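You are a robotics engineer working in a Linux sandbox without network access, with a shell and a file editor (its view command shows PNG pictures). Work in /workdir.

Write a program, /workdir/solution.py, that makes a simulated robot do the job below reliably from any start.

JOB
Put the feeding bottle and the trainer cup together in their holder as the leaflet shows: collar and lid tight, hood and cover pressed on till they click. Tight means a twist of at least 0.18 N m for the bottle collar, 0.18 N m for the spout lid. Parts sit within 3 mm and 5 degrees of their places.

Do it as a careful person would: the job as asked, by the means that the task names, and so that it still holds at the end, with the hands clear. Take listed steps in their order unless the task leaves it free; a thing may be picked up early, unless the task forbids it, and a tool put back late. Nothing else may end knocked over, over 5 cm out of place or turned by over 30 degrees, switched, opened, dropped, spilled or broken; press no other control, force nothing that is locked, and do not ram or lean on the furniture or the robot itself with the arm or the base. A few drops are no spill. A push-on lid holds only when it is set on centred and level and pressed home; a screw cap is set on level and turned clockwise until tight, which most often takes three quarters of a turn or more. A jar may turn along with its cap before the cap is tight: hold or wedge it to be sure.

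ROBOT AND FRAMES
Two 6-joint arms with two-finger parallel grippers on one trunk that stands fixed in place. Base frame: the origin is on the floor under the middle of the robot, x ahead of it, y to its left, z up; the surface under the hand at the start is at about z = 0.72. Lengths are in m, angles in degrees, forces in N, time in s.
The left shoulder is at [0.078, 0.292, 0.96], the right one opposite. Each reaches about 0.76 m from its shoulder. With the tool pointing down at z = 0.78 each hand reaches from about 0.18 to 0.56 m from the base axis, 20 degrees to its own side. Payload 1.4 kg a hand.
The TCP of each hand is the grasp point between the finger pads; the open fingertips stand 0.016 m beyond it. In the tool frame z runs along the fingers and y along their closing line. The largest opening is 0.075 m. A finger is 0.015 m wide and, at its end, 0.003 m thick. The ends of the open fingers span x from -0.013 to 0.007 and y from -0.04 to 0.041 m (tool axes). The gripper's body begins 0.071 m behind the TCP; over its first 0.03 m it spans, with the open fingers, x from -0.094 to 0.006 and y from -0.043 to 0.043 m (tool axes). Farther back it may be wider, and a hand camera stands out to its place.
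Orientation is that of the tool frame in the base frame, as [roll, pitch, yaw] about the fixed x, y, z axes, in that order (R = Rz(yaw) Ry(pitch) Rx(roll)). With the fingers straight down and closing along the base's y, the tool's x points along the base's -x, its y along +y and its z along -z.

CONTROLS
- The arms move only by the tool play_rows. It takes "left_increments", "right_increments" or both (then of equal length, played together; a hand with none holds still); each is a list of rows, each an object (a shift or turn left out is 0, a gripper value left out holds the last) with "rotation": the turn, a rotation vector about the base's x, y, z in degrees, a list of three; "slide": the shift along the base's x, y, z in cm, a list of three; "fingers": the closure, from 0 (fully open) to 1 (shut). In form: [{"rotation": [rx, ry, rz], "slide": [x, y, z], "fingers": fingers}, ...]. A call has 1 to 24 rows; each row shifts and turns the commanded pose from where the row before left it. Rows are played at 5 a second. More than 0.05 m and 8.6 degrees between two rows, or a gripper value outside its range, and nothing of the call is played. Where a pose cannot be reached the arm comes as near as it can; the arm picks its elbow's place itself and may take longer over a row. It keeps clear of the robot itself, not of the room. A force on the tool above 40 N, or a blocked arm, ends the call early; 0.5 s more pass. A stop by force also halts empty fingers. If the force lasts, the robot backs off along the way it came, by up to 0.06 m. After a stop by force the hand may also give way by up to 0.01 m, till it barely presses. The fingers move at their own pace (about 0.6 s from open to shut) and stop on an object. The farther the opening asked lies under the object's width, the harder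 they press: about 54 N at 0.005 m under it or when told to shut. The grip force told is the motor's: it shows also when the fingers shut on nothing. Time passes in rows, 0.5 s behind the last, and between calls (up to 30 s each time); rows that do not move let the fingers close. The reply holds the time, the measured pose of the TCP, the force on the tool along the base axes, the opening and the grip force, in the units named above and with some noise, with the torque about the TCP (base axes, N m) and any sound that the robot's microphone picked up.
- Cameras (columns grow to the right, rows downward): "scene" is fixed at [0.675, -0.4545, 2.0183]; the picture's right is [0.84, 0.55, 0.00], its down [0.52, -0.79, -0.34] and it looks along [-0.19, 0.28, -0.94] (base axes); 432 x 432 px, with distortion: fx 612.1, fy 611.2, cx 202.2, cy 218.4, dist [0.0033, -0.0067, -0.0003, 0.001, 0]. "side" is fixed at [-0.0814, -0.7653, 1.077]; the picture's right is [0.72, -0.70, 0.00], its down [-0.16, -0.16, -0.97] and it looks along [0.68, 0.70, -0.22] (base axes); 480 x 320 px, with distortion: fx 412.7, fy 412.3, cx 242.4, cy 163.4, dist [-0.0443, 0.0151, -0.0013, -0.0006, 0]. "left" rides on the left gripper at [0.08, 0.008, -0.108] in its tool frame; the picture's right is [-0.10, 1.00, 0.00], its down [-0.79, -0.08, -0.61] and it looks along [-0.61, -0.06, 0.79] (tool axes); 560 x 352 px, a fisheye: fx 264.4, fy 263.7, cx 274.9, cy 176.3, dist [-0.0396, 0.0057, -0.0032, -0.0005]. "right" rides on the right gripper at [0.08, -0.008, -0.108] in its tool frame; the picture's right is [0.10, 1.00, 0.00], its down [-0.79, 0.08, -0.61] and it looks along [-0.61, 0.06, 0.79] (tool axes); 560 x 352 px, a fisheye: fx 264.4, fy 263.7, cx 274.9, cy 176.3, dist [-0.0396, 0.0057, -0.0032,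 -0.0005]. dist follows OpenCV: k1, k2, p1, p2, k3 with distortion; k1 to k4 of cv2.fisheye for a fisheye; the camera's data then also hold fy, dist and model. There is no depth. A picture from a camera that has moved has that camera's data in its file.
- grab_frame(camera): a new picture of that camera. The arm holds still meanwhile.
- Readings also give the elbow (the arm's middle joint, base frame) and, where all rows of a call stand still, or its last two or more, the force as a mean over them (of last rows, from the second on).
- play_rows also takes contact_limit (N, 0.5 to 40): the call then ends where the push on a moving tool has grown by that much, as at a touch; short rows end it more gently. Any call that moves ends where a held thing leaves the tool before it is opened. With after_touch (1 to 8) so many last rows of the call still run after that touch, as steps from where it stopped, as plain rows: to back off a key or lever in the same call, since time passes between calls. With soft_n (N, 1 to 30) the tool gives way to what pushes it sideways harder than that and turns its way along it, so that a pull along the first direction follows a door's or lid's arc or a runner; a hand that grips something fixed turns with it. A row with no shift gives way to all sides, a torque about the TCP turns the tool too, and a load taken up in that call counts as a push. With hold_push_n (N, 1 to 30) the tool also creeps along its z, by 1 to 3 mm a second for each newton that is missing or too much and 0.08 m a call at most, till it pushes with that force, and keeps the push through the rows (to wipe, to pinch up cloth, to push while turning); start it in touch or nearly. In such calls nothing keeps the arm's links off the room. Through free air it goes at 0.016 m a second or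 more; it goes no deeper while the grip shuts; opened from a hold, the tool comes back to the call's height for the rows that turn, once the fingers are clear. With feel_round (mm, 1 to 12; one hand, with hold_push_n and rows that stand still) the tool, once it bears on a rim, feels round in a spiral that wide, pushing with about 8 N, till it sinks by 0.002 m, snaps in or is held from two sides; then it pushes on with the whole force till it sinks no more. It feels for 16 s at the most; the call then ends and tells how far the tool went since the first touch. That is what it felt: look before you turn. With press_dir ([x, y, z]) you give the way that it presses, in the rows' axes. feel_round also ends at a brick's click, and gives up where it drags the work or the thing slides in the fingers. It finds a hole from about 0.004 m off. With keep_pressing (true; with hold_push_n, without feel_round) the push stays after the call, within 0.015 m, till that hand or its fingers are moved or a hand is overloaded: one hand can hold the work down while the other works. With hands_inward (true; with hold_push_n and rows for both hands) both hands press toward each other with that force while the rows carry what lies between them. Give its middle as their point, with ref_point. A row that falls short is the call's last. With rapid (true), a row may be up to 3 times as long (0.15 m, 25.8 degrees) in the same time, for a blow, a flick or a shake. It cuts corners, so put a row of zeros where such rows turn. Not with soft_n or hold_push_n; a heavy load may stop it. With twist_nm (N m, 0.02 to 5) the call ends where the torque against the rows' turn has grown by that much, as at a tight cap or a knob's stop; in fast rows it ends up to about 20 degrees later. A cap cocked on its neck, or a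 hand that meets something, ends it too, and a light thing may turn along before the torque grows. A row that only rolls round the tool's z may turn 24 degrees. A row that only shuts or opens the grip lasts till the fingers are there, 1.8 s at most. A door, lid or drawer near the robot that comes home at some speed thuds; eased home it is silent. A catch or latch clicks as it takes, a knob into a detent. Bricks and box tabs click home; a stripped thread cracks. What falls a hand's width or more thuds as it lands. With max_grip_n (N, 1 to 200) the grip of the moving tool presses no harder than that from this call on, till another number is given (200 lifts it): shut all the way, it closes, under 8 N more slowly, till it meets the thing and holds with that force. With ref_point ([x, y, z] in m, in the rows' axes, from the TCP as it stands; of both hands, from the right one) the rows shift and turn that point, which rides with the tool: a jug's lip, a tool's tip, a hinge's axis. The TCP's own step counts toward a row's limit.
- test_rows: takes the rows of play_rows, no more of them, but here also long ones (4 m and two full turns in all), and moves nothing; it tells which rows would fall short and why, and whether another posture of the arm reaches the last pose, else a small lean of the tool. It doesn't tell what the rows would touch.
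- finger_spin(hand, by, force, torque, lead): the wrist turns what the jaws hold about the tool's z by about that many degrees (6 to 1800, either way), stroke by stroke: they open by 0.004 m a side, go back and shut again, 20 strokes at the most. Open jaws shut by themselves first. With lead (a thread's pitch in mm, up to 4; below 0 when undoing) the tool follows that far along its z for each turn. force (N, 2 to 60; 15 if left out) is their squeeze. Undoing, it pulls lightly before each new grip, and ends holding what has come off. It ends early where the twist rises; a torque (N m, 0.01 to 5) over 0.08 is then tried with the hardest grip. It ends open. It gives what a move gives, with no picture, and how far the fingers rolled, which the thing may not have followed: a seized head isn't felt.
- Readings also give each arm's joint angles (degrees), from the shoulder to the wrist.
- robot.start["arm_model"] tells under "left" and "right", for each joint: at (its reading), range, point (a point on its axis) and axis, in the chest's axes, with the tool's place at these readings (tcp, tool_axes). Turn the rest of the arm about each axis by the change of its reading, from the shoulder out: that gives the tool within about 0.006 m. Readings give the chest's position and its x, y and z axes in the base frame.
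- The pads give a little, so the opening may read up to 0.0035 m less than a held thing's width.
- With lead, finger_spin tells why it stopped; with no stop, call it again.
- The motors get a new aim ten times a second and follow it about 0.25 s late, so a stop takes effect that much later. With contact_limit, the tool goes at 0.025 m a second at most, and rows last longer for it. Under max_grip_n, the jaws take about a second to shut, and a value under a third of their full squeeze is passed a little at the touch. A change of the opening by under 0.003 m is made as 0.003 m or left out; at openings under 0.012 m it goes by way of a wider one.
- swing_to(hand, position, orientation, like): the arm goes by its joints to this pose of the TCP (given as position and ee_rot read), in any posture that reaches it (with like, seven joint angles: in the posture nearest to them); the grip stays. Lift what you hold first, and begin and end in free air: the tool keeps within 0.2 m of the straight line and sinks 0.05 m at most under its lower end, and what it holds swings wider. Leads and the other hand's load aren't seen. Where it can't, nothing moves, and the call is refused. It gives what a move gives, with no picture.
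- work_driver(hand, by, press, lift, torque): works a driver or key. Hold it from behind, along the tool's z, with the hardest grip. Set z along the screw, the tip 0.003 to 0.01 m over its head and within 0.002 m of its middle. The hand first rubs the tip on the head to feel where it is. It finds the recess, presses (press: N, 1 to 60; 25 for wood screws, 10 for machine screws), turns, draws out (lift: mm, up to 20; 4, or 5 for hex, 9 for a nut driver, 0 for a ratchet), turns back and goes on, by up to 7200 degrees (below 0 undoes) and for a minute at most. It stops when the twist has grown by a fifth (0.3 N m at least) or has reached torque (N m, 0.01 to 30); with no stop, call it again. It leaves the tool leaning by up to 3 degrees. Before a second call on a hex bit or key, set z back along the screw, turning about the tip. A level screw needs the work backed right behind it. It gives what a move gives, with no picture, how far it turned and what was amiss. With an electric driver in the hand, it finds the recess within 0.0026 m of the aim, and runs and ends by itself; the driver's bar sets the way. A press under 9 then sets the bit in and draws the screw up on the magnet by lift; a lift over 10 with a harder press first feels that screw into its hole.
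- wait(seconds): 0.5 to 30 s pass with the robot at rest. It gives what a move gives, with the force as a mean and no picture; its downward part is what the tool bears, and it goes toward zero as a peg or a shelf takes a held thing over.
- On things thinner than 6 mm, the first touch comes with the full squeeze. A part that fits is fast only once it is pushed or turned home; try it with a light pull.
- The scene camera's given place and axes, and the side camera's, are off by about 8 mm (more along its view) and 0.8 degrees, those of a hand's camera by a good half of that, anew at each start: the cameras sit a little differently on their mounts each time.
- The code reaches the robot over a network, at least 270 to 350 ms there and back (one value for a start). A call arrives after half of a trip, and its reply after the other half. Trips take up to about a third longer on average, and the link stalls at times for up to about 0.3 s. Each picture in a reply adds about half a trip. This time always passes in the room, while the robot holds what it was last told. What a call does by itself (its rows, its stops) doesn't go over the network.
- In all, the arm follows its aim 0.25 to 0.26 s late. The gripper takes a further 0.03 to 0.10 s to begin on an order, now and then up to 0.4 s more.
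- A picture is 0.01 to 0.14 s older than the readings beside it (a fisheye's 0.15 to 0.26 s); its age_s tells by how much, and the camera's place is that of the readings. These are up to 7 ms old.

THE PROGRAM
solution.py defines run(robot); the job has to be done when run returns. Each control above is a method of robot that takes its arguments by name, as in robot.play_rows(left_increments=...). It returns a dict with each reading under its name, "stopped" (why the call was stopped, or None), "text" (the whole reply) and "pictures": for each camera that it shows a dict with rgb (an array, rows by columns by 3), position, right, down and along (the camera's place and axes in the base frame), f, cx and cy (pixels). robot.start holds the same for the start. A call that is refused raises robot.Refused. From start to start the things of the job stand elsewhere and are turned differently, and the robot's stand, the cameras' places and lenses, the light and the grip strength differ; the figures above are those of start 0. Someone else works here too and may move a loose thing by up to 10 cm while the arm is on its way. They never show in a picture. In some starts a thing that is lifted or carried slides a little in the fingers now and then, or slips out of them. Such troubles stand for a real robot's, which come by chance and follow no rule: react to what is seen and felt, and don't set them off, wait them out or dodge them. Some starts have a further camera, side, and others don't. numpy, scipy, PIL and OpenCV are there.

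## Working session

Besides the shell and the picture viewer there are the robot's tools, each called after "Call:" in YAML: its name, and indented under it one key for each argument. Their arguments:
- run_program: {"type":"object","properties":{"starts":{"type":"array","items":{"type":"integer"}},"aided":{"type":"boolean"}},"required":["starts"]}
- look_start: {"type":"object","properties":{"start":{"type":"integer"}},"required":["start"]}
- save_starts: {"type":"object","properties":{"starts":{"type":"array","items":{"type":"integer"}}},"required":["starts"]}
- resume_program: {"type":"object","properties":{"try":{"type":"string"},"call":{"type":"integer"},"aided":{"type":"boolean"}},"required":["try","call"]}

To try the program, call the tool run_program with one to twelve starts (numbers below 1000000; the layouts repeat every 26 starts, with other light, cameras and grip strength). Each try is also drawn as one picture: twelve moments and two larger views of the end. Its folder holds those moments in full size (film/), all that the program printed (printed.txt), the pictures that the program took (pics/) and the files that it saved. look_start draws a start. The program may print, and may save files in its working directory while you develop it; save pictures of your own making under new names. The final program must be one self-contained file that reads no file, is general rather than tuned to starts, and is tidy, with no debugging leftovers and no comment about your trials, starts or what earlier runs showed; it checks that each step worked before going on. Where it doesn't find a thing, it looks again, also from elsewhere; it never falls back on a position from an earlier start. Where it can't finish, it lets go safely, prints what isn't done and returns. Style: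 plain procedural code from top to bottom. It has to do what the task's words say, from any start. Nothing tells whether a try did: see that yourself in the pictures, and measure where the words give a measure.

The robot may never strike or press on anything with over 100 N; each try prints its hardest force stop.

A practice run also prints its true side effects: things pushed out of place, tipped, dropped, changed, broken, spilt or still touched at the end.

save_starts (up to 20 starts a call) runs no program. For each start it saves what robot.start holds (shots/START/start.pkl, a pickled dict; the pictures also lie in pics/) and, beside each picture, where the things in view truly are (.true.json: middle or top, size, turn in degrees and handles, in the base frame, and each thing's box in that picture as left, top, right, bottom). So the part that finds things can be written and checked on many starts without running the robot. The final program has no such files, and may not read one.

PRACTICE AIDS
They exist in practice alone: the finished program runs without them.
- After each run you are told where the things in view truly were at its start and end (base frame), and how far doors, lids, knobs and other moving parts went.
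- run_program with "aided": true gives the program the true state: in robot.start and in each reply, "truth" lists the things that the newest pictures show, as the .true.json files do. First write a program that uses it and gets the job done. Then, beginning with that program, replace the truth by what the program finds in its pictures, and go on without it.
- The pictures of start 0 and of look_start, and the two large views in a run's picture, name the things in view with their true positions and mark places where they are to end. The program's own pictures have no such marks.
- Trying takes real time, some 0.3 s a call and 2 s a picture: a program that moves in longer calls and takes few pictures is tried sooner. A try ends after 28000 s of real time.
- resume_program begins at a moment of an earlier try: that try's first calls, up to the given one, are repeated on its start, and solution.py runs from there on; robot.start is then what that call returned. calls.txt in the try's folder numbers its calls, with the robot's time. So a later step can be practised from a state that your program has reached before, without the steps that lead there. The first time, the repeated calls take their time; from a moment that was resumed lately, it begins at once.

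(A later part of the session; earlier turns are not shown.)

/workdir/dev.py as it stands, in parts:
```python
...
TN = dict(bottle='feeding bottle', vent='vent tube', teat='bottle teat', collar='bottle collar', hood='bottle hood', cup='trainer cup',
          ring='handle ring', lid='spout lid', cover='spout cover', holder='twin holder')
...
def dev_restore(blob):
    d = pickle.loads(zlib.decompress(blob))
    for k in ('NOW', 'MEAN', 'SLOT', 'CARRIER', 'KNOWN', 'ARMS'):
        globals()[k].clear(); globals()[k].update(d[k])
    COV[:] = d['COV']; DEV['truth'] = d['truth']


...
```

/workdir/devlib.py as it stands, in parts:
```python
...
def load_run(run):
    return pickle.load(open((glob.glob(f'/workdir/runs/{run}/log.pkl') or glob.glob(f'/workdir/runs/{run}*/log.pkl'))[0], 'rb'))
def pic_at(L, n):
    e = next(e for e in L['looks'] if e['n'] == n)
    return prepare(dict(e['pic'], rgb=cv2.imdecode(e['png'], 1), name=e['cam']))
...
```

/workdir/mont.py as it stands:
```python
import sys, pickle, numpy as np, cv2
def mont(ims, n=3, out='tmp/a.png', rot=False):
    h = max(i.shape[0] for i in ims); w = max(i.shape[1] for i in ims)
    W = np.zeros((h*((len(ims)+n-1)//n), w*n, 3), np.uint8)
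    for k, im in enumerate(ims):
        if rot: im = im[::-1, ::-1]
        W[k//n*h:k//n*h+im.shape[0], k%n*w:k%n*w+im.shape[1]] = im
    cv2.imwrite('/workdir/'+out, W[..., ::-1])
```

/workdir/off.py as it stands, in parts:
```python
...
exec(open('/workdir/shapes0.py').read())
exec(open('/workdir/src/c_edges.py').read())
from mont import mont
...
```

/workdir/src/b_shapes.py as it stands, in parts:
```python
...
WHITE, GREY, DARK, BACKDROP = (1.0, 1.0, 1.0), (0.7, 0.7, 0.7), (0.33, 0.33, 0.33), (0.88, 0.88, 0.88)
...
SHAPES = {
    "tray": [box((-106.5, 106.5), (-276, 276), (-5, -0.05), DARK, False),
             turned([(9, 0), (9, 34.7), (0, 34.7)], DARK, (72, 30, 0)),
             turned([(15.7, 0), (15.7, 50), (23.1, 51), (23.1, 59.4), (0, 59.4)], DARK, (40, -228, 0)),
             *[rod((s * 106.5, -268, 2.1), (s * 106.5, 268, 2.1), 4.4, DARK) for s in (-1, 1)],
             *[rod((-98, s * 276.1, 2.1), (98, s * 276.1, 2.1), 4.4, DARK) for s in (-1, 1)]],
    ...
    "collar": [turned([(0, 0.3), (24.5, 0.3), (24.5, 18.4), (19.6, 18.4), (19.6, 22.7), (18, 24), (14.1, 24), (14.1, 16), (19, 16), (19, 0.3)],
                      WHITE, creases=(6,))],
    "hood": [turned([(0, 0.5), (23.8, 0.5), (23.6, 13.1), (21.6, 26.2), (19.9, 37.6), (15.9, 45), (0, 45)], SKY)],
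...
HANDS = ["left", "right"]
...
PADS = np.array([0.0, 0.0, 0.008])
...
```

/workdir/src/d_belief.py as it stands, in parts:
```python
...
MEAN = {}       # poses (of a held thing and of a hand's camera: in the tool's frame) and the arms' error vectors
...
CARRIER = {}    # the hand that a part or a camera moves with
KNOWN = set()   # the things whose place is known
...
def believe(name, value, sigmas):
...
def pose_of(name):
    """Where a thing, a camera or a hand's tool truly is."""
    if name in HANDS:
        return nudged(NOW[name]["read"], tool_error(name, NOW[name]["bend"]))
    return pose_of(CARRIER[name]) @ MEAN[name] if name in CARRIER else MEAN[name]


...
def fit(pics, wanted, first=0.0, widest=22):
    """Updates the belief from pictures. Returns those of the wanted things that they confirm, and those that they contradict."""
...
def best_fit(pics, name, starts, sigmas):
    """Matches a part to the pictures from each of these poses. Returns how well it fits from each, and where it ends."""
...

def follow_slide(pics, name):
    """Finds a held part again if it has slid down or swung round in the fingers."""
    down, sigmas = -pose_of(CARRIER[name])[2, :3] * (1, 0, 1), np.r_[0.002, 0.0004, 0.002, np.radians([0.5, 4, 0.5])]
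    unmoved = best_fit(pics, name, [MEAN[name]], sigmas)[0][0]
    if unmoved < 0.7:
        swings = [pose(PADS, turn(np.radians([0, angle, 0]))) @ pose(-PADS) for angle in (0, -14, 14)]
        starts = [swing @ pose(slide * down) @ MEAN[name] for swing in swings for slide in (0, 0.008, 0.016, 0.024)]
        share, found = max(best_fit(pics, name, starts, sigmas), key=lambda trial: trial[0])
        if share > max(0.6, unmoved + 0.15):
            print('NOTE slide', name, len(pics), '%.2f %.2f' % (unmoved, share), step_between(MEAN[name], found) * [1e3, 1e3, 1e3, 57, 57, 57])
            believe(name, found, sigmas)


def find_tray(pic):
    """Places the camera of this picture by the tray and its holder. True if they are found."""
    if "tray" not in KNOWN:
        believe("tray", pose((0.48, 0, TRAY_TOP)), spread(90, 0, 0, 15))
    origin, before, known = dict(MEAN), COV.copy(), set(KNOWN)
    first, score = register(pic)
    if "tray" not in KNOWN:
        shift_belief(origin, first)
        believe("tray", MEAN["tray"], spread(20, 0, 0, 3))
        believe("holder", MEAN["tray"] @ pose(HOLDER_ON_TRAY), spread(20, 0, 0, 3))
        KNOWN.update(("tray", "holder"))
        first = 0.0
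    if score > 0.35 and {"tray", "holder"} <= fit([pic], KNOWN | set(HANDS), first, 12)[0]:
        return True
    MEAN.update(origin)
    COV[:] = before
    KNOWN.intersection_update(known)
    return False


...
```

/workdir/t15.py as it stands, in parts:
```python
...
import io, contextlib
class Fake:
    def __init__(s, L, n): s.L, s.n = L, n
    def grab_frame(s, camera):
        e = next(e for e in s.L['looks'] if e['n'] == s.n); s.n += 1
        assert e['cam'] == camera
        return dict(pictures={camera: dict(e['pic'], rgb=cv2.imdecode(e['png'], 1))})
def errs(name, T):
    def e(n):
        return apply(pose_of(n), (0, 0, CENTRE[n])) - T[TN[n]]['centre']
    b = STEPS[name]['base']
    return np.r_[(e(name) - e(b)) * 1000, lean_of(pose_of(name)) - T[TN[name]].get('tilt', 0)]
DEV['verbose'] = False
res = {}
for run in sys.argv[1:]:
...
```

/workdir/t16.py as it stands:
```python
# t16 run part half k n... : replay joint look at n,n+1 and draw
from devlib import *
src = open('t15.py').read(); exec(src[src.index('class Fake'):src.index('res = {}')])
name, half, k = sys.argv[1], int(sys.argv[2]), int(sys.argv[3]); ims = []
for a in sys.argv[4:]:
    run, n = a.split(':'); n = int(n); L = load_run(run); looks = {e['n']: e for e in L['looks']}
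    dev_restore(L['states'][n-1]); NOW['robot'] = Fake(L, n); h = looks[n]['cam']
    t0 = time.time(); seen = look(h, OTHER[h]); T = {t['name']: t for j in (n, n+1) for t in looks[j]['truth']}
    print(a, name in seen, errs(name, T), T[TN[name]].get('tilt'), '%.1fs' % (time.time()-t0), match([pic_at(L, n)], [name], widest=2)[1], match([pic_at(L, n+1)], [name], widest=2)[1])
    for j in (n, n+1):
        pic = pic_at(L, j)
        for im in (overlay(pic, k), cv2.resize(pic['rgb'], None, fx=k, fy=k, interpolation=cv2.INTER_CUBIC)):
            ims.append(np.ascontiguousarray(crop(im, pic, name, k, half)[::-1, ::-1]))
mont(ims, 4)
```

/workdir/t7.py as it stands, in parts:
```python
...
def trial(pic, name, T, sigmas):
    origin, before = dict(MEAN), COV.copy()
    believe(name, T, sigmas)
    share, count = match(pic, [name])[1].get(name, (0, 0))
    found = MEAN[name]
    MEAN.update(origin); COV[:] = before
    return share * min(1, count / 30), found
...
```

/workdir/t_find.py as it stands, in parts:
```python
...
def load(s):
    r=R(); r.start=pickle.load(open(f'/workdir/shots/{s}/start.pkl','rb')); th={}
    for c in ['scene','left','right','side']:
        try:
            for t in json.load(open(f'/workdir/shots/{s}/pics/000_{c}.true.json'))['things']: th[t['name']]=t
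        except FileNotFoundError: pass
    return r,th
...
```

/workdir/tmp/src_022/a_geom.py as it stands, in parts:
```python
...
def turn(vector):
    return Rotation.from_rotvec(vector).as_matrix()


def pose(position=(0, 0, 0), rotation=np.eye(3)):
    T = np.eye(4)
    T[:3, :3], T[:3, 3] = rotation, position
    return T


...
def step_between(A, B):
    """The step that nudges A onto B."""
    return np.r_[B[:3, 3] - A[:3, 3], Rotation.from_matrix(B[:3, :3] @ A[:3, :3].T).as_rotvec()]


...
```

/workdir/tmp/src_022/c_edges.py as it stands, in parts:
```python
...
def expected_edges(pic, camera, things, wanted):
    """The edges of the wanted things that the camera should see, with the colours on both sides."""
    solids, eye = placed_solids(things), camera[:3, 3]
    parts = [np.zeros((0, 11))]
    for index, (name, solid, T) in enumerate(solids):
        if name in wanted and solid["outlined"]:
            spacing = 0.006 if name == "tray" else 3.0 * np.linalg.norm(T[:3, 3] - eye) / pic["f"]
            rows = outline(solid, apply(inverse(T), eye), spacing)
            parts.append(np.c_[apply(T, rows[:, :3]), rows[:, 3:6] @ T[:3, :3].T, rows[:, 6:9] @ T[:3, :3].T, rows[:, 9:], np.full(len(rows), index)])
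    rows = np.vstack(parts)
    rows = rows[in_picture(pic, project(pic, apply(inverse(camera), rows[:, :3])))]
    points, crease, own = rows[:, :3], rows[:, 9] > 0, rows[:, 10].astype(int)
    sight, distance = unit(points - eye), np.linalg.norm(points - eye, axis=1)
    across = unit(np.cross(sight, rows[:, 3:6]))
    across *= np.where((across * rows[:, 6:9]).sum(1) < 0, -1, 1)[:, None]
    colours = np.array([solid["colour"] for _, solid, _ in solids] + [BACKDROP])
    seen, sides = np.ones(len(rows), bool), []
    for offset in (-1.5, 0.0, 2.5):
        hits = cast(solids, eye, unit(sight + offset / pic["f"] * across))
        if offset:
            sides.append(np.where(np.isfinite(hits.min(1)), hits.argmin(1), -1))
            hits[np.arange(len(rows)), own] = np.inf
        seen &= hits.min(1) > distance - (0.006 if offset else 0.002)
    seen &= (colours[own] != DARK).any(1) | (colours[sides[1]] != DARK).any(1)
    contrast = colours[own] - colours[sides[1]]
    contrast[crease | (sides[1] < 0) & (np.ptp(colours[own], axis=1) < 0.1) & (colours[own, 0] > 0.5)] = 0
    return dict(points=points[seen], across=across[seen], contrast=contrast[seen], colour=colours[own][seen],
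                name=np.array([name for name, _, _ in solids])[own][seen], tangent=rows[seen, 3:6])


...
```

View /workdir/tmp/a.png

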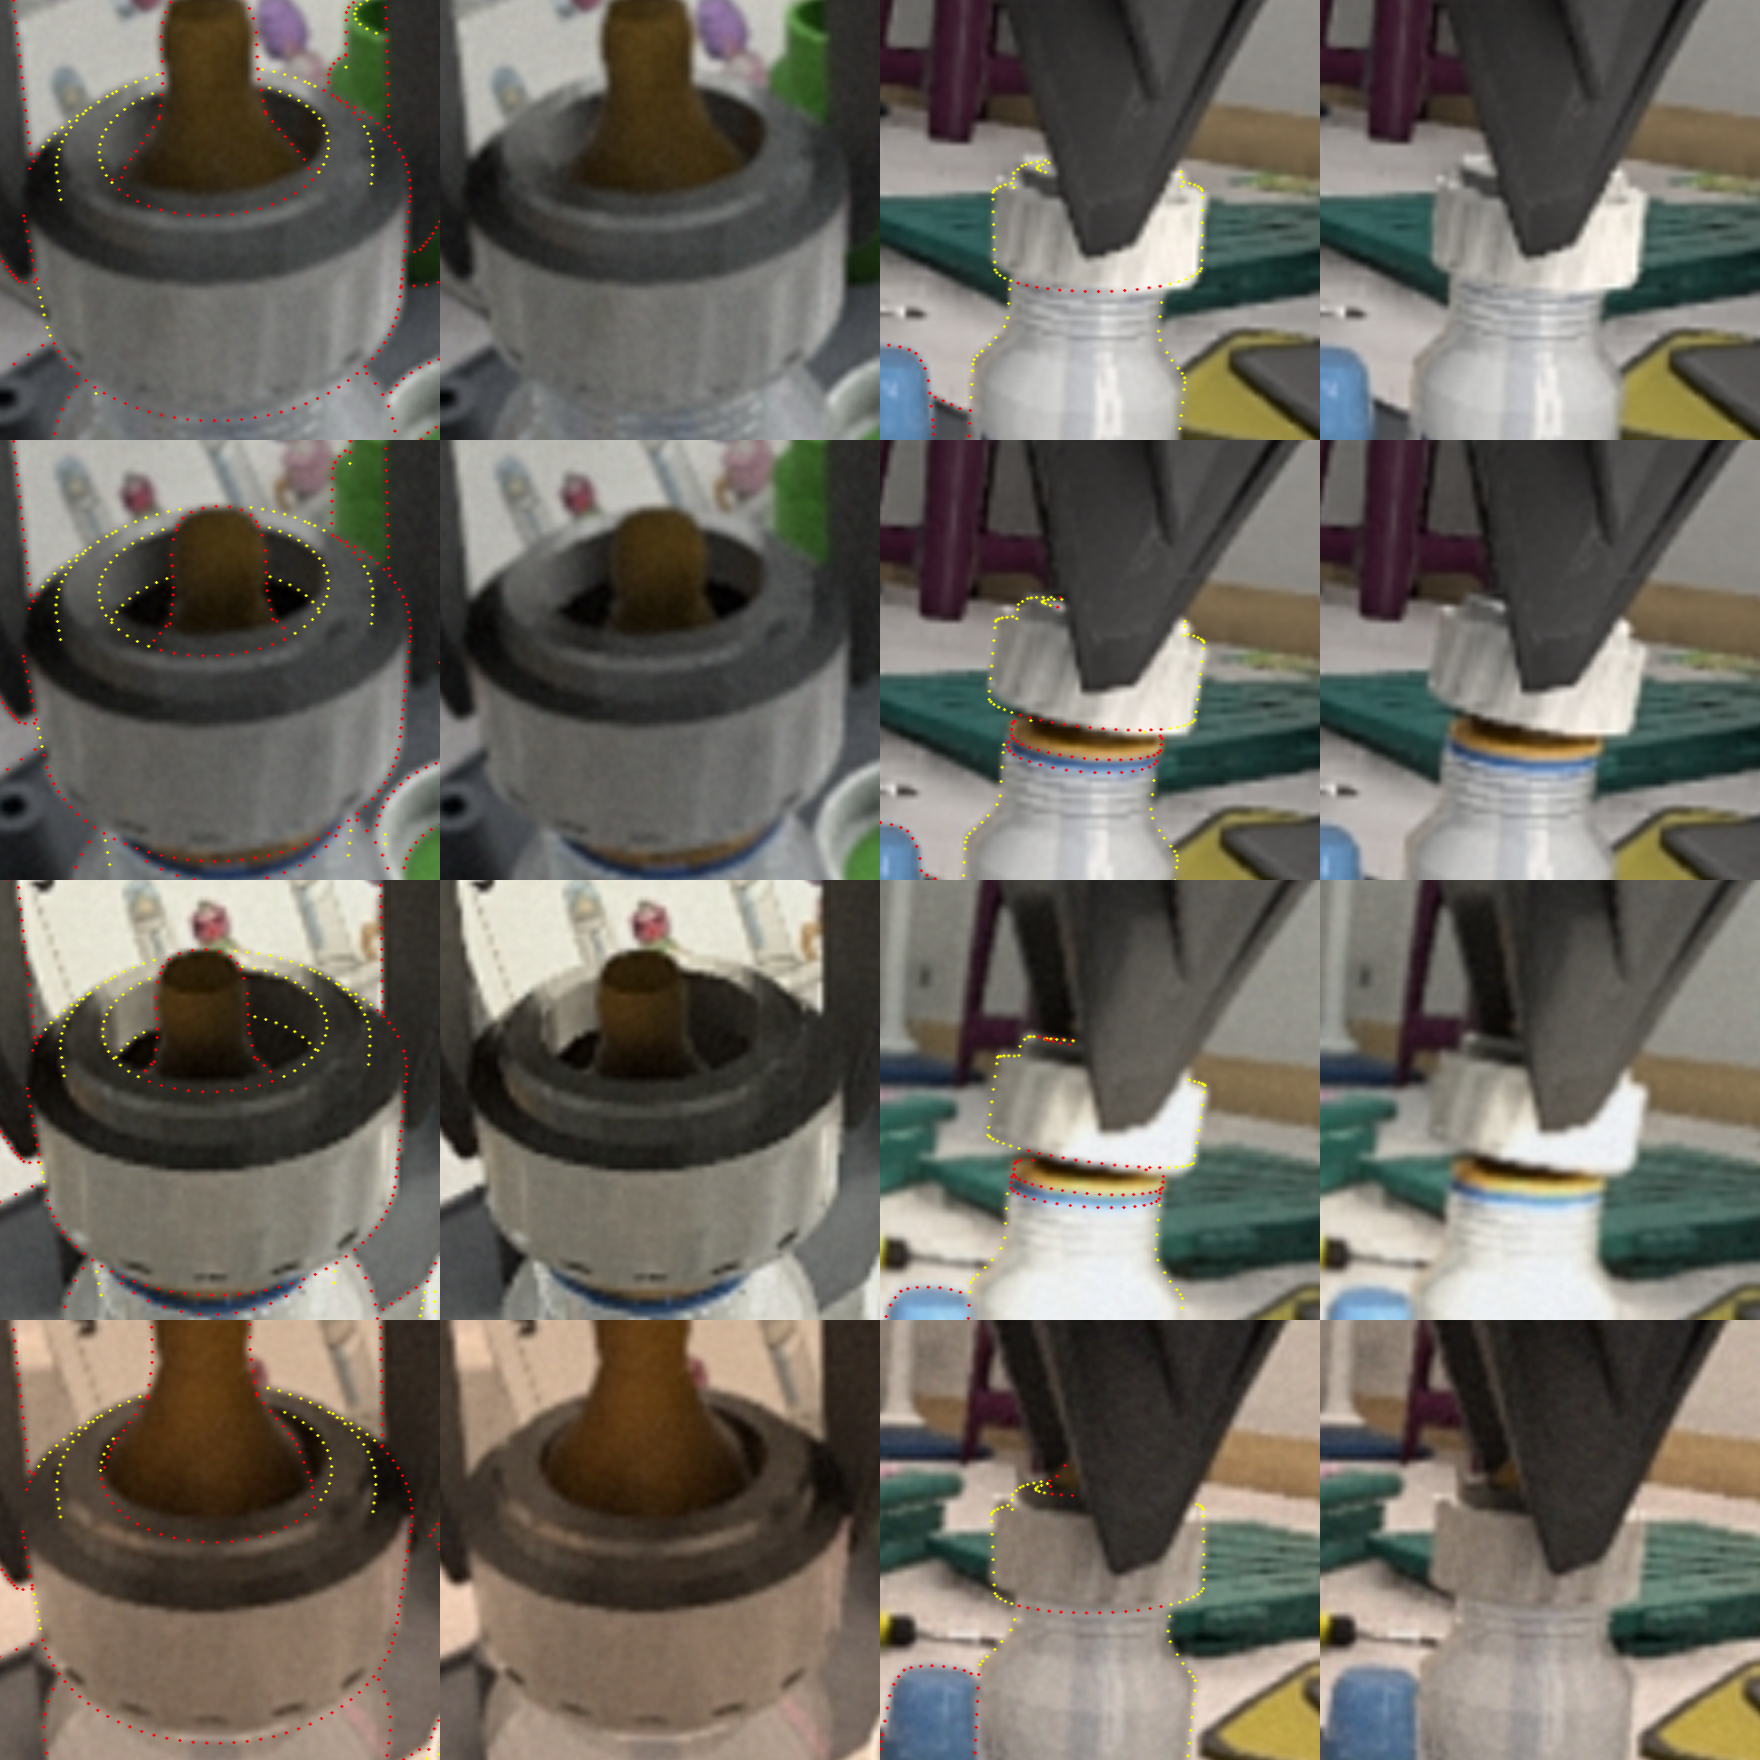

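```bash
cd /workdir && cat > t17.py <<'E'
from devlib import *
import io, contextlib
src = open('t15.py').read(); exec(src[src.index('class Fake'):src.index('res = {}')])
name = sys.argv[1]
variants = {'collar': [(WHITE, (6,)), (WHITE, (2, 6)), (GREY, (2, 6))], 'bottle': [(GREY, ()), (GREY, (3,)), (GREY, (3, 6, 7))]}[name]
for a in sys.argv[2:]:
    run, n = a.split(':'); n = int(n); L = load_run(run); looks = {e['n']: e for e in L['looks']}
    pics = [pic_at(L, n), pic_at(L, n+1)]; T = {t['name']: t for j in (n, n+1) for t in looks[j]['truth']}
    print(a, 'tilt', T[TN[name]].get('tilt'))
    for col, cr in variants:
        SHAPES[name][0].update(colour=col, creases=cr)
        dev_restore(L['states'][n-1])
        with contextlib.redirect_stdout(io.StringIO()): fit(pics, KNOWN - {name} | set(HANDS))
        M = MEAN[name]; down = -pose_of(CARRIER[name])[2, :3] * (1, 0, 1)
        if name == 'collar': starts = [pose(PADS, turn(np.radians([0, angle, 0]))) @ pose(-PADS) @ M for angle in (-10, -5, 0, 5, 10)]
        else: starts = [pose(s * down) @ M for s in (-.004, 0, .004, .008, .012)]
        out = []
        for share, F in best_fit(pics, name, starts, np.r_[0.0015, 0.0004, 0.0015, np.radians([0.5, 2, 0.5])]):
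            MEAN[name] = F; e = errs(name, T); out.append('%.2f(z%.1f l%.1f)' % (share, e[2], e[3]))
        print('   ', col[0], cr, *out)
E
(python3 t17.py collar 022_start9:196 022_start9:204 022_start3:214 022_start8:213 022_start13:235 022_start13:244 > tmp/o1.txt &
python3 t17.py bottle 022_start14:34 022_start14:46 022_start13:46 022_start17:34 022_start17:41 022_start9:34 > tmp/o2.txt 2>&1; wait); cat tmp/o1.txt tmp/o2.txt
```

```text
022_start9:196 tilt 0
    1.0 (6,) 0.61(z-0.1 l6.8) 0.59(z-0.3 l5.9) 0.66(z0.2 l0.3) 0.68(z0.2 l0.2) 0.67(z0.2 l0.6)
    1.0 (2, 6) 0.56(z-0.1 l6.8) 0.52(z0.1 l2.2) 0.66(z0.3 l0.2) 0.66(z0.2 l0.8) 0.63(z0.2 l1.4)
    0.7 (2, 6) 0.61(z-0.5 l7.0) 0.68(z0.4 l0.6) 0.71(z0.4 l0.0) 0.73(z0.3 l0.7) 0.68(z0.2 l1.4)
022_start9:204 tilt 6
    1.0 (6,) 0.63(z-0.3 l-4.7) 0.60(z-0.2 l-4.6) 0.74(z-0.1 l-0.8) 0.73(z-0.1 l-0.3) 0.72(z-0.1 l0.1)
    1.0 (2, 6) 0.56(z-0.3 l-3.6) 0.62(z-0.3 l-5.4) 0.68(z-0.1 l-0.4) 0.69(z-0.1 l0.2) 0.68(z-0.2 l0.8)
    0.7 (2, 6) 0.48(z-0.4 l0.6) 0.65(z-0.3 l-5.5) 0.70(z-0.1 l-0.5) 0.70(z-0.1 l0.1) 0.71(z-0.1 l0.7)
022_start3:214 tilt 7
    1.0 (6,) 0.38(z-0.4 l-1.0) 0.61(z0.8 l-4.5) 0.77(z0.7 l-1.2) 0.77(z0.7 l-0.7) 0.77(z0.7 l-0.3)
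    1.0 (2, 6) 0.35(z-1.0 l2.1) 0.56(z0.8 l-5.4) 0.71(z0.8 l-0.8) 0.71(z0.7 l-0.3) 0.74(z0.6 l0.3)
    0.7 (2, 6) 0.39(z-0.8 l1.9) 0.58(z0.6 l-6.4) 0.70(z0.8 l-0.9) 0.72(z0.7 l-0.3) 0.76(z0.6 l0.5)
022_start8:213 tilt 1
    1.0 (6,) 0.47(z-0.7 l5.4) 0.45(z-0.8 l4.5) 0.53(z-0.1 l-0.3) 0.48(z-0.4 l1.0) 0.47(z-0.5 l1.9)
    1.0 (2, 6) 0.43(z-0.7 l5.5) 0.51(z0.1 l-0.7) 0.55(z0.2 l0.3) 0.51(z-0.1 l1.4) 0.50(z-0.2 l2.2)
    0.7 (2, 6) 0.50(z-0.1 l5.5) 0.66(z0.1 l-0.7) 0.69(z0.1 l0.2) 0.65(z-0.0 l1.1) 0.61(z-0.1 l1.9)
022_start13:235 tilt 7
    1.0 (6,) 0.43(z-1.7 l2.1) 0.53(z0.4 l-6.8) 0.77(z0.4 l-1.2) 0.77(z0.4 l-0.9) 0.77(z0.4 l-0.4)
    1.0 (2, 6) 0.40(z-1.5 l1.7) 0.51(z0.4 l-6.8) 0.71(z0.4 l-1.0) 0.72(z0.4 l-0.5) 0.75(z0.4 l0.0)
    0.7 (2, 6) 0.40(z-1.7 l2.6) 0.55(z0.3 l-6.8) 0.73(z0.4 l-1.1) 0.77(z0.4 l-0.5) 0.80(z0.4 l0.1)
022_start13:244 tilt 6
    1.0 (6,) 0.42(z-2.7 l3.0) 0.53(z-0.2 l-4.2) 0.54(z-0.3 l-5.3) 0.65(z0.3 l-0.6) 0.64(z0.3 l-0.1)
    1.0 (2, 6) 0.42(z-2.7 l3.4) 0.49(z-0.2 l-3.9) 0.64(z0.3 l-0.4) 0.66(z0.4 l0.1) 0.66(z0.4 l0.7)
    0.7 (2, 6) 0.42(z-2.1 l2.8) 0.56(z-0.9 l-4.0) 0.79(z0.4 l-0.1) 0.79(z0.5 l0.4) 0.75(z0.4 l0.9)
022_start14:34 tilt 1
    0.7 () 0.44(z7.9 l-0.0) 0.44(z4.2 l-0.5) 0.53(z0.1 l-0.2) 0.51(z-3.9 l-0.3) 0.56(z-5.0 l-0.5)
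    0.7 (3,) 0.43(z7.9 l-0.1) 0.43(z4.0 l-0.7) 0.50(z0.1 l-0.3) 0.41(z-2.3 l-0.3) 0.52(z-5.0 l-0.6)
    0.7 (3, 6, 7) 0.39(z9.3 l-0.1) 0.39(z3.7 l-0.9) 0.48(z0.1 l-0.4) 0.39(z-2.1 l-0.3) 0.49(z-4.9 l-0.6)
022_start14:46 tilt 1
    0.7 () 0.47(z10.2 l-0.8) 0.44(z6.4 l-0.1) 0.61(z0.5 l-0.6) 0.59(z0.2 l-0.6) 0.51(z-1.4 l-0.5)
    0.7 (3,) 0.44(z10.0 l-1.0) 0.45(z9.4 l-0.8) 0.60(z0.5 l-0.7) 0.59(z0.2 l-0.7) 0.49(z-1.2 l-0.5)
    0.7 (3, 6, 7) 0.43(z10.0 l-1.0) 0.45(z9.3 l-0.9) 0.59(z0.5 l-0.6) 0.59(z0.3 l-0.7) 0.44(z-1.1 l-0.8)
022_start13:46 tilt 2
    0.7 () 0.63(z0.0 l-0.5) 0.59(z-6.8 l-0.8) 0.60(z-12.9 l-1.2) 0.58(z-14.1 l-1.0) 0.58(z-15.1 l-1.0)
    0.7 (3,) 0.63(z-0.3 l-0.5) 0.59(z-5.8 l-1.0) 0.60(z-13.4 l-0.9) 0.59(z-14.0 l-1.0) 0.56(z-15.2 l-1.1)
    0.7 (3, 6, 7) 0.63(z-0.4 l-0.6) 0.60(z-5.7 l-1.0) 0.57(z-12.9 l-1.1) 0.58(z-13.7 l-1.1) 0.55(z-15.5 l-1.0)
022_start17:34 tilt 1
    0.7 () 0.63(z3.4 l-0.4) 0.63(z-0.3 l-0.1) 0.57(z-3.4 l-0.0) 0.54(z-9.7 l-0.3) 0.55(z-13.7 l0.5)
    0.7 (3,) 0.64(z0.0 l-0.3) 0.63(z-0.4 l-0.2) 0.62(z-0.7 l-0.2) 0.57(z-8.2 l-0.4) 0.53(z-13.8 l0.5)
    0.7 (3, 6, 7) 0.64(z0.1 l-0.4) 0.63(z-0.3 l-0.1) 0.61(z-0.7 l-0.1) 0.56(z-8.3 l-0.4) 0.54(z-12.2 l0.2)
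022_start17:41 tilt 8
    0.7 () 0.33(z1.2 l-5.5) 0.41(z-5.9 l-4.0) 0.43(z-6.9 l-4.3) 0.37(z-9.4 l-5.0) 0.41(z-12.5 l-5.6)
    0.7 (3,) 0.31(z1.6 l-5.4) 0.38(z-5.7 l-5.1) 0.38(z-7.5 l-5.3) 0.37(z-8.6 l-4.5) 0.34(z-12.3 l-5.4)
    0.7 (3, 6, 7) 0.38(z3.1 l-7.6) 0.38(z-5.9 l-4.9) 0.39(z-7.2 l-5.1) 0.37(z-8.7 l-4.6) 0.36(z-12.2 l-5.3)
Traceback (most recent call last):
  File "/workdir/t17.py", line 8, in <module>
    pics = [pic_at(L, n), pic_at(L, n+1)]; T = {t['name']: t for j in (n, n+1) for t in looks[j]['truth']}
            ~~~~~~^^^^^^
  File "/workdir/devlib.py", line 10, in pic_at
    e = next(e for e in L['looks'] if e['n'] == n)
StopIteration
```

```bash
cd /workdir && python3 - <<'E'
p='src/b_shapes.py'; s=open(p).read()
s=s.replace("WHITE, creases=(6,))],", "GREY, creases=(2, 6))],")
open(p,'w').write(s)
p='src/c_edges.py'; s=open(p).read()
s=s.replace("""    contrast[crease | (sides[1] < 0) & (np.ptp(colours[own], axis=1) < 0.1) & (colours[own, 0] > 0.5)] = 0""",
"""    pale = (np.ptp(colours, axis=1) < 0.1) & (colours[:, 0] > 0.5)
    contrast[crease | pale[own] & pale[sides[1]]] = 0""")
open(p,'w').write(s)
p='src/d_belief.py'; s=open(p).read()
a=s.index('def follow_slide'); b=s.index('def find_tray')
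s=s[:a]+'''def follow_slide(pics, name):
    """Tries whether a held part has swung round or slid down in the fingers, and keeps what suits the pictures best."""
    down, sigmas = -pose_of(CARRIER[name])[2, :3] * (1, 0, 1), np.r_[0.0015, 0.0004, 0.0015, np.radians([0.5, 2, 0.5])]
    trials = []
    for slides, angles in (((0,), (0, -5, 5)), ((-4, 4, 8, 13, 18, 24), (0,)), ((0, 6, 12, 18), (-22, -11, 11, 22))):
        starts = [pose(PADS, turn(np.radians([0, angle, 0]))) @ pose(slide / 1000 * down - PADS) @ MEAN[name] for slide in slides for angle in angles]
        for share, T in best_fit(pics, name, starts, sigmas):
            change = np.linalg.norm(step_between(MEAN[name], T) / sigmas)
            trials.append((share - 0.035 * np.sqrt(change), change, T))
        score, change, found = max(trials, key=lambda trial: trial[0])
        if score > 0.62:
            break
    if change > 1.5 and score > 0.45:
        print('NOTE slide', name, len(pics), '%.2f %.2f' % (trials[0][0], score), step_between(MEAN[name], found) * [1e3, 1e3, 1e3, 57, 57, 57])
        believe(name, found, sigmas)


'''+s[b:]
open(p,'w').write(s)
E
python3 t16.py bottle 110 2 022_start14:34 022_start14:46 022_start13:46 022_start17:41 | cut -c1-250
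```

```text
NOTE slide bottle 2 0.66 0.66 [ 5.19  0.63  3.57 -0.26  0.3   0.11]
022_start14:34 True [ 0.86  0.41  0.05 -0.02] 1 1.3s {'bottle': (np.float64(0.7630560928433269), np.int64(184))} {'bottle': (np.float64(0.9060324825986081), np.int64(73))}
NOTE slide bottle 2 0.61 0.72 [ 3.3   0.5   6.21 -0.43  0.15  0.18]
022_start14:46 True [ 0.65  0.23  0.33 -0.36] 1 2.2s {'bottle': (np.float64(0.7787371829465732), np.int64(157))} {'bottle': (np.float64(0.8837516512549538), np.int64(58))}
NOTE slide bottle 2 0.82 0.82 [-3.62  0.15 -3.54 -0.06 -1.49  0.02]
022_start13:46 True [-0.88  0.79  0.1  -0.44] 2 1.1s {'bottle': (np.float64(0.8595814977973568), np.int64(148))} {'bottle': (np.float64(0.9091778202676866), np.int64(77))}
NOTE slide bottle 2 0.43 0.74 [-11.24   0.44   4.94  -0.15  -8.04   0.07]
022_start17:41 True [-0.5   0.11  0.47 -0.31] 8 1.2s {'bottle': (np.float64(0.8327678138633058), np.int64(174))} {'bottle': (np.float64(0.8909090909090909), np.int64(75))}
```

View /workdir/tmp/a.png

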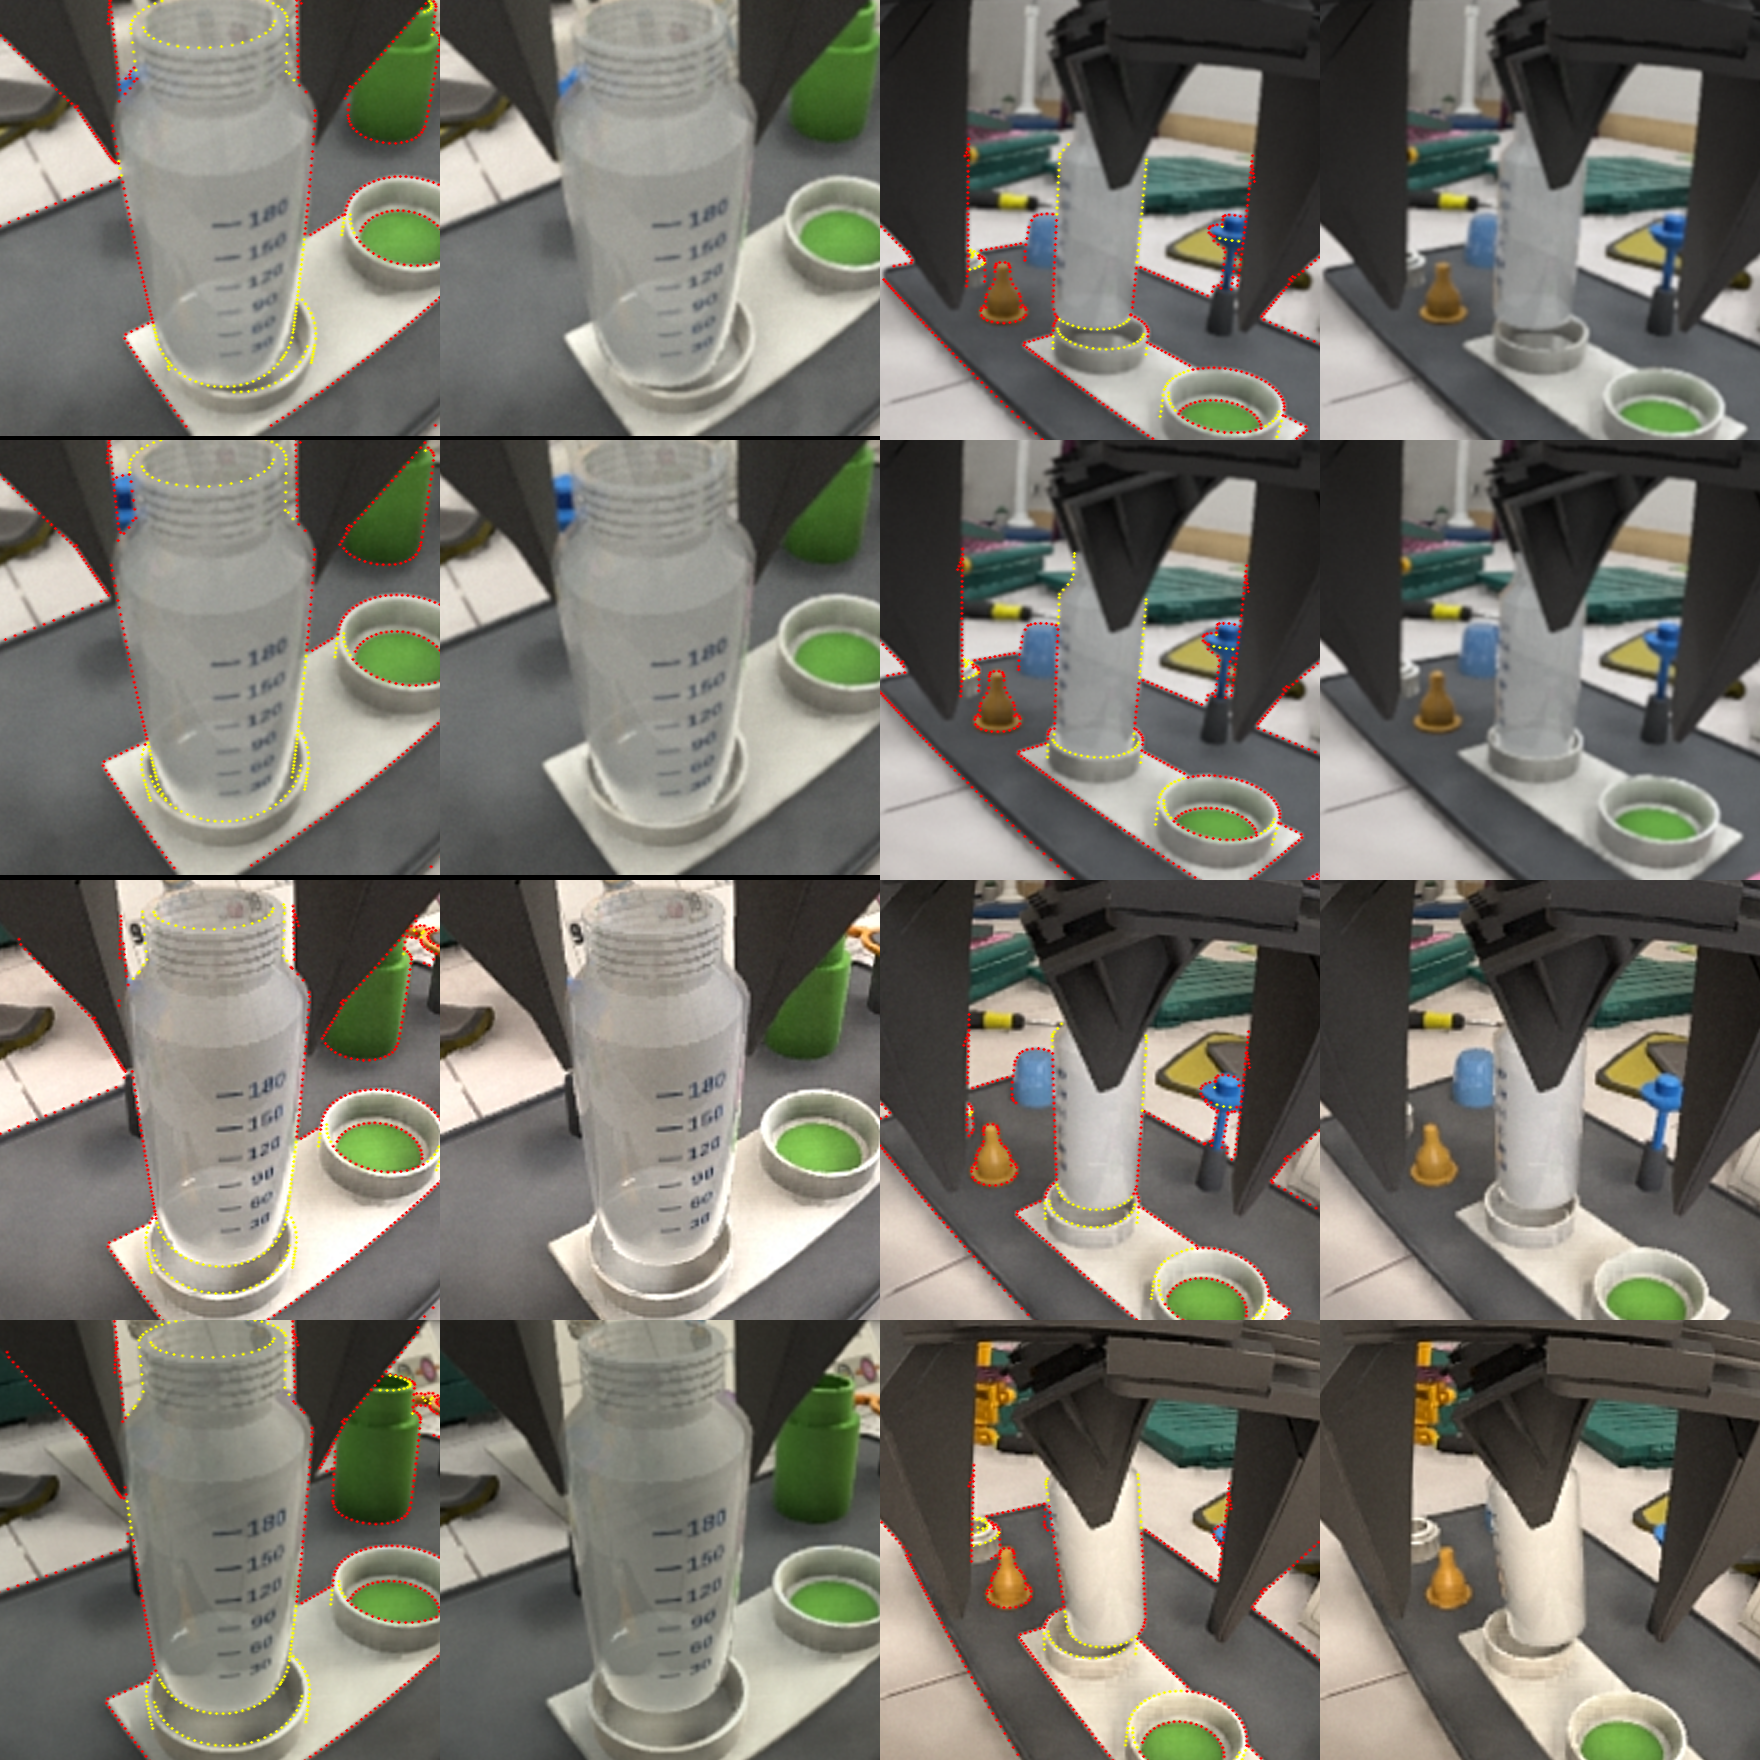

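```bash
cd /workdir && (python3 t15.py 022_start17 022_start1 022_start3 022_start8 022_start13 > tmp/o1.txt 2>&1 &
python3 t15.py 022_start14 022_start2 022_start6 021_start10 022_start9 > tmp/o2.txt 2>&1; wait); cat tmp/o1.txt tmp/o2.txt | sed 's/NOTE slide//; s/  */ /g' | cut -c1-170
```

```text
Still running in the background as job /tmp/bash_jobs.1000/47a7e1332509 (pid 5955).
```

```bash
cd /workdir && cat /tmp/bash_jobs.1000/47a7e1332509/stdout | grep -v " seen .* collar 2\| seen .* bottle 2" | cut -c1-150; cat tmp/o1.txt tmp/o2.txt | grep -c NOTE; python3 - <<'E'
import pickle, glob, numpy as np
for d in sorted(glob.glob('/workdir/runs/02[12]*/log.pkl')):
    L = pickle.load(open(d,'rb'))
    h = [(t['centre'], t.get('yaw')) for e in L['looks'] for t in e['truth'] or [] if t['name']=='twin holder']
    print(d.split('/')[-2], np.round(np.ptp([x[0] for x in h],0)*1000), np.ptp([x[1] for x in h]), end='; ')
E
```

```text
022_start1 153 teat seen tilt 8 old [-1.3 1.3 1.4 -0.5] new [-0.8 0.9 0.8 -0.4] teat 2 0.91 0.91 [ 0.83 0.1 -0.63 -0.15 6.6 0.09]
022_start1 352 hood seen tilt 4 old [-0.4 -0.2 -0.3 -1.5] new [-0.7 0.2 -0.3 -0.4] hood 2 0.84 0.84 [ 1.08 0.44 -0.48 -0.77 2.56 0.32]
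022_start1 664 cover seen tilt 3 old [ 0.1 1.1 0.1 -1.1] new [-0.2 0.5 0.6 0.1] cover 2 0.77 0.77 [ 1.95 -0.12 -1.67 0.06 3.39 -0.02]
022_start1 682 cover seen tilt 0 old [-0.1 -0.2 0.8 0.3] new [-0.6 -0.7 0.5 3.6]
022_start3 157 teat seen tilt 5 old [-0.5 -0.7 -1.1 -0.2] new [-0.3 -1. -1.2 0.1] teat 2 0.94 0.94 [-1.28 0.07 0.11 -0.55 -3.84 0.16]
022_start3 390 hood seen tilt 3 old [ 0.5 0.1 -0.1 -1.2] new [ 0.7 0.2 -0.2 0. ] hood 2 0.87 0.88 [ 1.06 -0.14 -0.45 0.45 2.93 -0.16]
022_start8 145 teat seen tilt 6 old [-0.6 0.6 0.8 -1.2] new [-0.1 0.3 0.2 -1.1] teat 2 0.91 0.91 [ 0.6 0.06 -0.48 -0.15 4.28 0.08]
022_start8 217 collar UNSEEN tilt 1 old [ -1. 0.4 -38.9 -0.8] new [ -0.7 0.2 -23.6 -0.9]
022_start8 346 hood seen tilt 4 old [ 0.2 0.8 -0.6 -2.2] new [ 0.1 1.3 -0.6 -1.2] hood 2 0.85 0.85 [ 0.96 0.38 -0.63 -0.32 1.61 0.13]
022_start8 370 hood seen tilt 2 old [-0. 0.3 -0.8 -1.3] new [ 0.5 -0.2 -0.9 -0.8] hood 2 0.92 0.92 [-0.04 0.27 0.29 -0.63 1.04 0.22]
022_start8 649 cover seen tilt 3 old [ 0.8 1.3 0.4 -1.9] new [ 0.7 0.6 1. -0.5] cover 2 0.74 0.75 [ 1.43 -0.1 -1.34 0.27 2.36 -0.09]
022_start13 161 teat seen tilt 7 old [-1.4 0.3 -0.4 -0.7] new [-1.1 0.2 -0.5 -0.4] teat 2 0.93 0.94 [-1.18 0.07 0.24 -0.3 -5.77 0.06]
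022_start13 248 collar UNSEEN tilt 8 old [ -3.7 2.7 -45. 7.8] new [ -0.4 0. -25.2 -7.7]
022_start13 383 hood seen tilt 3 old [ 0.1 0.5 -0.1 -1. ] new [ 0.1 1.2 -0.1 0. ] hood 2 0.81 0.81 [ 1.24 0.36 -1.01 0.03 2.21 -0.01]
022_start13 700 cover seen tilt 4 old [ 0.8 1. -0.5 -2. ] new [ 0.5 0.2 -0.1 -0.2] cover 2 0.78 0.80 [ 1.51 -0.14 -1.34 0.14 2.64 -0.06]
022_start13 707 cover seen tilt 2 old [-0.9 -0.4 0.9 -0.5] new [-0.7 -0.1 0.9 -0.3] cover 2 0.93 0.94 [ 1.4 -0.14 -1.5 0.27 1.83 -0.09]
bottle 18 rms old [1.68 0.89 2.24 2.41] new [0.44 0.54 0.55 0.55] mean new [-0.25 0.46 0.27 -0.16]
vent 20 rms old [1.91 1.78 1.11 1.64] new [0.89 0.79 0.89 1.07] mean new [ 0.6 -0.48 -0.82 -0.72]
teat 22 rms old [0.95 0.63 0.71 0.68] new [0.72 0.64 0.69 0.7 ] mean new [-0.52 -0.08 -0.25 -0.2 ]
collar 30 rms old [ 0.83 0.64 13.15 3.63] new [0.33 0.37 6.32 1.48] mean new [-0.03 -0.17 -1.27 -0.17]
hood 20 rms old [0.87 0.57 0.42 1.01] new [0.49 0.49 0.5 0.77] mean new [-0.18 0.26 -0.32 -0.52]
cup 16 rms old [0.58 0.53 0.41 0.38] new [0.56 0.57 0.42 0.41] mean new [ 0.24 0.3 -0.06 0.21]
ring 19 rms old [0.56 0.38 0.6 0.26] new [0.59 0.46 0.67 0.29] mean new [0.41 0.22 0.4 0.2 ]
lid 12 rms old [0.59 0.3 0.53 0.29] new [0.46 0.34 0.55 0.29] mean new [-0.21 0.15 -0.32 0.24]
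cover 15 rms old [0.49 0.58 0.5 0.99] new [0.42 0.37 0.51 1.15] mean new [-0.11 0.09 0.35 -0.14]
022_start14 145 teat seen tilt 10 old [-0.8 0.4 0.5 -1.3] new [ 0.2 0.1 -0.3 -0.6] teat 2 0.92 0.92 [ 1.26 0.39 -1.04 -0.13 8.89 0.07]
022_start14 221 collar UNSEEN tilt 1 old [ -9.4 5.6 -38.3 18.9] new [ 0.4 0.2 -25.4 -0.5]
022_start14 367 hood seen tilt 4 old [ 0. 0.8 -0.2 -1.9] new [-0.1 1.4 -0.1 -0.6] hood 2 0.84 0.84 [ 1.41 0.49 -0.56 -0.63 2.7 0.24]
022_start14 390 hood seen tilt 1 old [-0.2 0. -0.8 0.3] new [ 0.1 -0.1 -1.1 1.3] hood 2 0.93 0.93 [-0.86 0.27 0.93 -0.72 -1.67 0.25]
022_start2 107 vent seen tilt 7 old [ 1.8 -1.4 -1.6 -3.9] new [ 0.8 -1.1 -1.2 -2.8] vent 2 0.90 0.90 [ 2.14 -0.05 -1. 0.07 1.71 -0.02]
022_start2 114 vent seen tilt 4 old [ 4.8 -1.4 -2.5 0.3] new [ 3.6 -1.2 -2.5 -1.5]
022_start2 118 vent seen tilt 8 old [ 5. -1.4 -2.4 -7.3] new [ 4.8 -1.4 -2.4 -7.4]
022_start2 158 teat seen tilt 9 old [-2. 1. 0.4 -1.4] new [-1.2 0.7 -0.2 -0.9] teat 2 0.89 0.89 [ 1.14 -0.03 -0.85 -0.18 7.9 0.1 ]
022_start2 339 hood seen tilt 2 old [-0.3 0.5 -1.2 -0.1] new [ 0.1 0.3 -1.2 -0.1] hood 2 0.94 0.94 [ 0.96 -0.38 -0.99 0.28 1.2 -0.13]
022_start2 355 hood seen tilt 2 old [ 2.6 -1.1 -0.3 -1.3] new [ 3.4 -1.8 -1.9 -0.9] hood 2 0.94 0.94 [-1.31 -0.31 0.96 -0.11 1.52 0.04]
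022_start6 89 vent seen tilt 1 old [ 0.9 -0.9 -0.5 -0.7] new [ 0.4 -0.6 -0.3 -0.4] vent 2 0.92 0.92 [ 3.48 -0.6 2.6 0.25 0.8 -0.18]
022_start9 359 hood seen tilt 3 old [ 1.3 0.1 -0.1 -1.3] new [ 1.2 0.4 0.1 -0.3] hood 2 0.82 0.83 [ 0.52 0.26 -0.29 -0.5 1.43 0.21]
022_start9 644 cover seen tilt 5 old [ 0.4 0.3 -0.8 -4. ] new [-0.1 -0.7 0. -0.8] cover 2 0.72 0.73 [ 1.83 -0.47 -2.04 -0.46 3.13 0.19]
022_start9 649 cover seen tilt 5 old [-0.6 -0.5 0. -1.5] new [-0.4 -0.4 -0.1 -1.8] cover 2 0.94 0.94 [ 1.94 -0.17 -2.18 0.42 2.55 -0.16]
022_start9 668 cover seen tilt 0 old [ 0.3 -0.1 0.5 0.8] new [-0.4 -0.4 0.3 4. ]
bottle 16 rms old [0.99 0.65 3.68 1.52] new [0.69 0.69 2.06 0.39] mean new [0.38 0.63 0.93 0.07]
vent 27 rms old [1.94 1.01 1.36 2.03] new [1.47 0.77 1.19 1.87] mean new [ 0.88 -0.4 -1.05 -0.9 ]
teat 16 rms old [0.92 0.57 0.49 0.73] new [0.65 0.46 0.58 0.6 ] mean new [-0.38 0.32 -0.51 -0.22]
collar 17 rms old [ 2.32 1.42 11.1 5.47] new [0.41 0.28 6.18 0.5 ] mean new [-0.05 0.07 -1.21 -0.17]
hood 15 rms old [1.02 0.72 0.74 1.37] new [1.08 0.81 0.91 1.08] mean new [ 0.33 0.34 -0.7 -0.16]
cup 12 rms old [0.33 0.6 0.26 0.55] new [0.4 0.63 0.3 0.41] mean new [-0.15 0.5 -0.04 0.35]
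ring 10 rms old [0.38 0.4 0.31 0.3 ] new [0.44 0.34 0.31 0.29] mean new [0.24 0.14 0.09 0.24]
lid 8 rms old [0.34 0.57 0.37 0.43] new [0.24 0.64 0.53 0.56] mean new [-0. 0.5 -0.5 0.29]
cover 5 rms old [0.41 0.41 0.57 2. ] new [0.29 0.53 0.35 2.05] mean new [-0.27 -0.51 0.22 0.02]
54
021_start1 [0. 0. 0.] 0.0; 021_start10 [0. 0. 0.] 0.0; 021_start12 [3. 5. 0.] 2.0; 021_start13 [0. 0. 0.] 0.0; 021_start2 [3. 2. 0.] 1.0; 021_start4 [3. 1. 0.] 1.0; 021_start5 [0. 0. 0.] 0.0; 021_start6 [0. 0. 0.] 0.0; 021_start8 [0. 0. 0.] 0.0; 021_start9 [0. 0. 0.] 0.0; 022_start1 [3. 3. 0.] 1.0; 022_start10 [2. 1. 0.] 0.0; 022_start13 [1. 1. 0.] 1.0; 022_start14 [1. 1. 0.] 1.0; 022_start16 [2. 1. 0.] 1.0; 022_start17 [0. 0. 0.] 0.0; 022_start2 [2. 1. 0.] 1.0; 022_start3 [1. 1. 0.] 0.0; 022_start5 [1. 3. 0.] 2.0; 022_start6 [0. 0. 0.] 0.0; 022_start8 [1. 1. 0.] 1.0; 022_start9 [2. 2. 0.] 0.0; 
```

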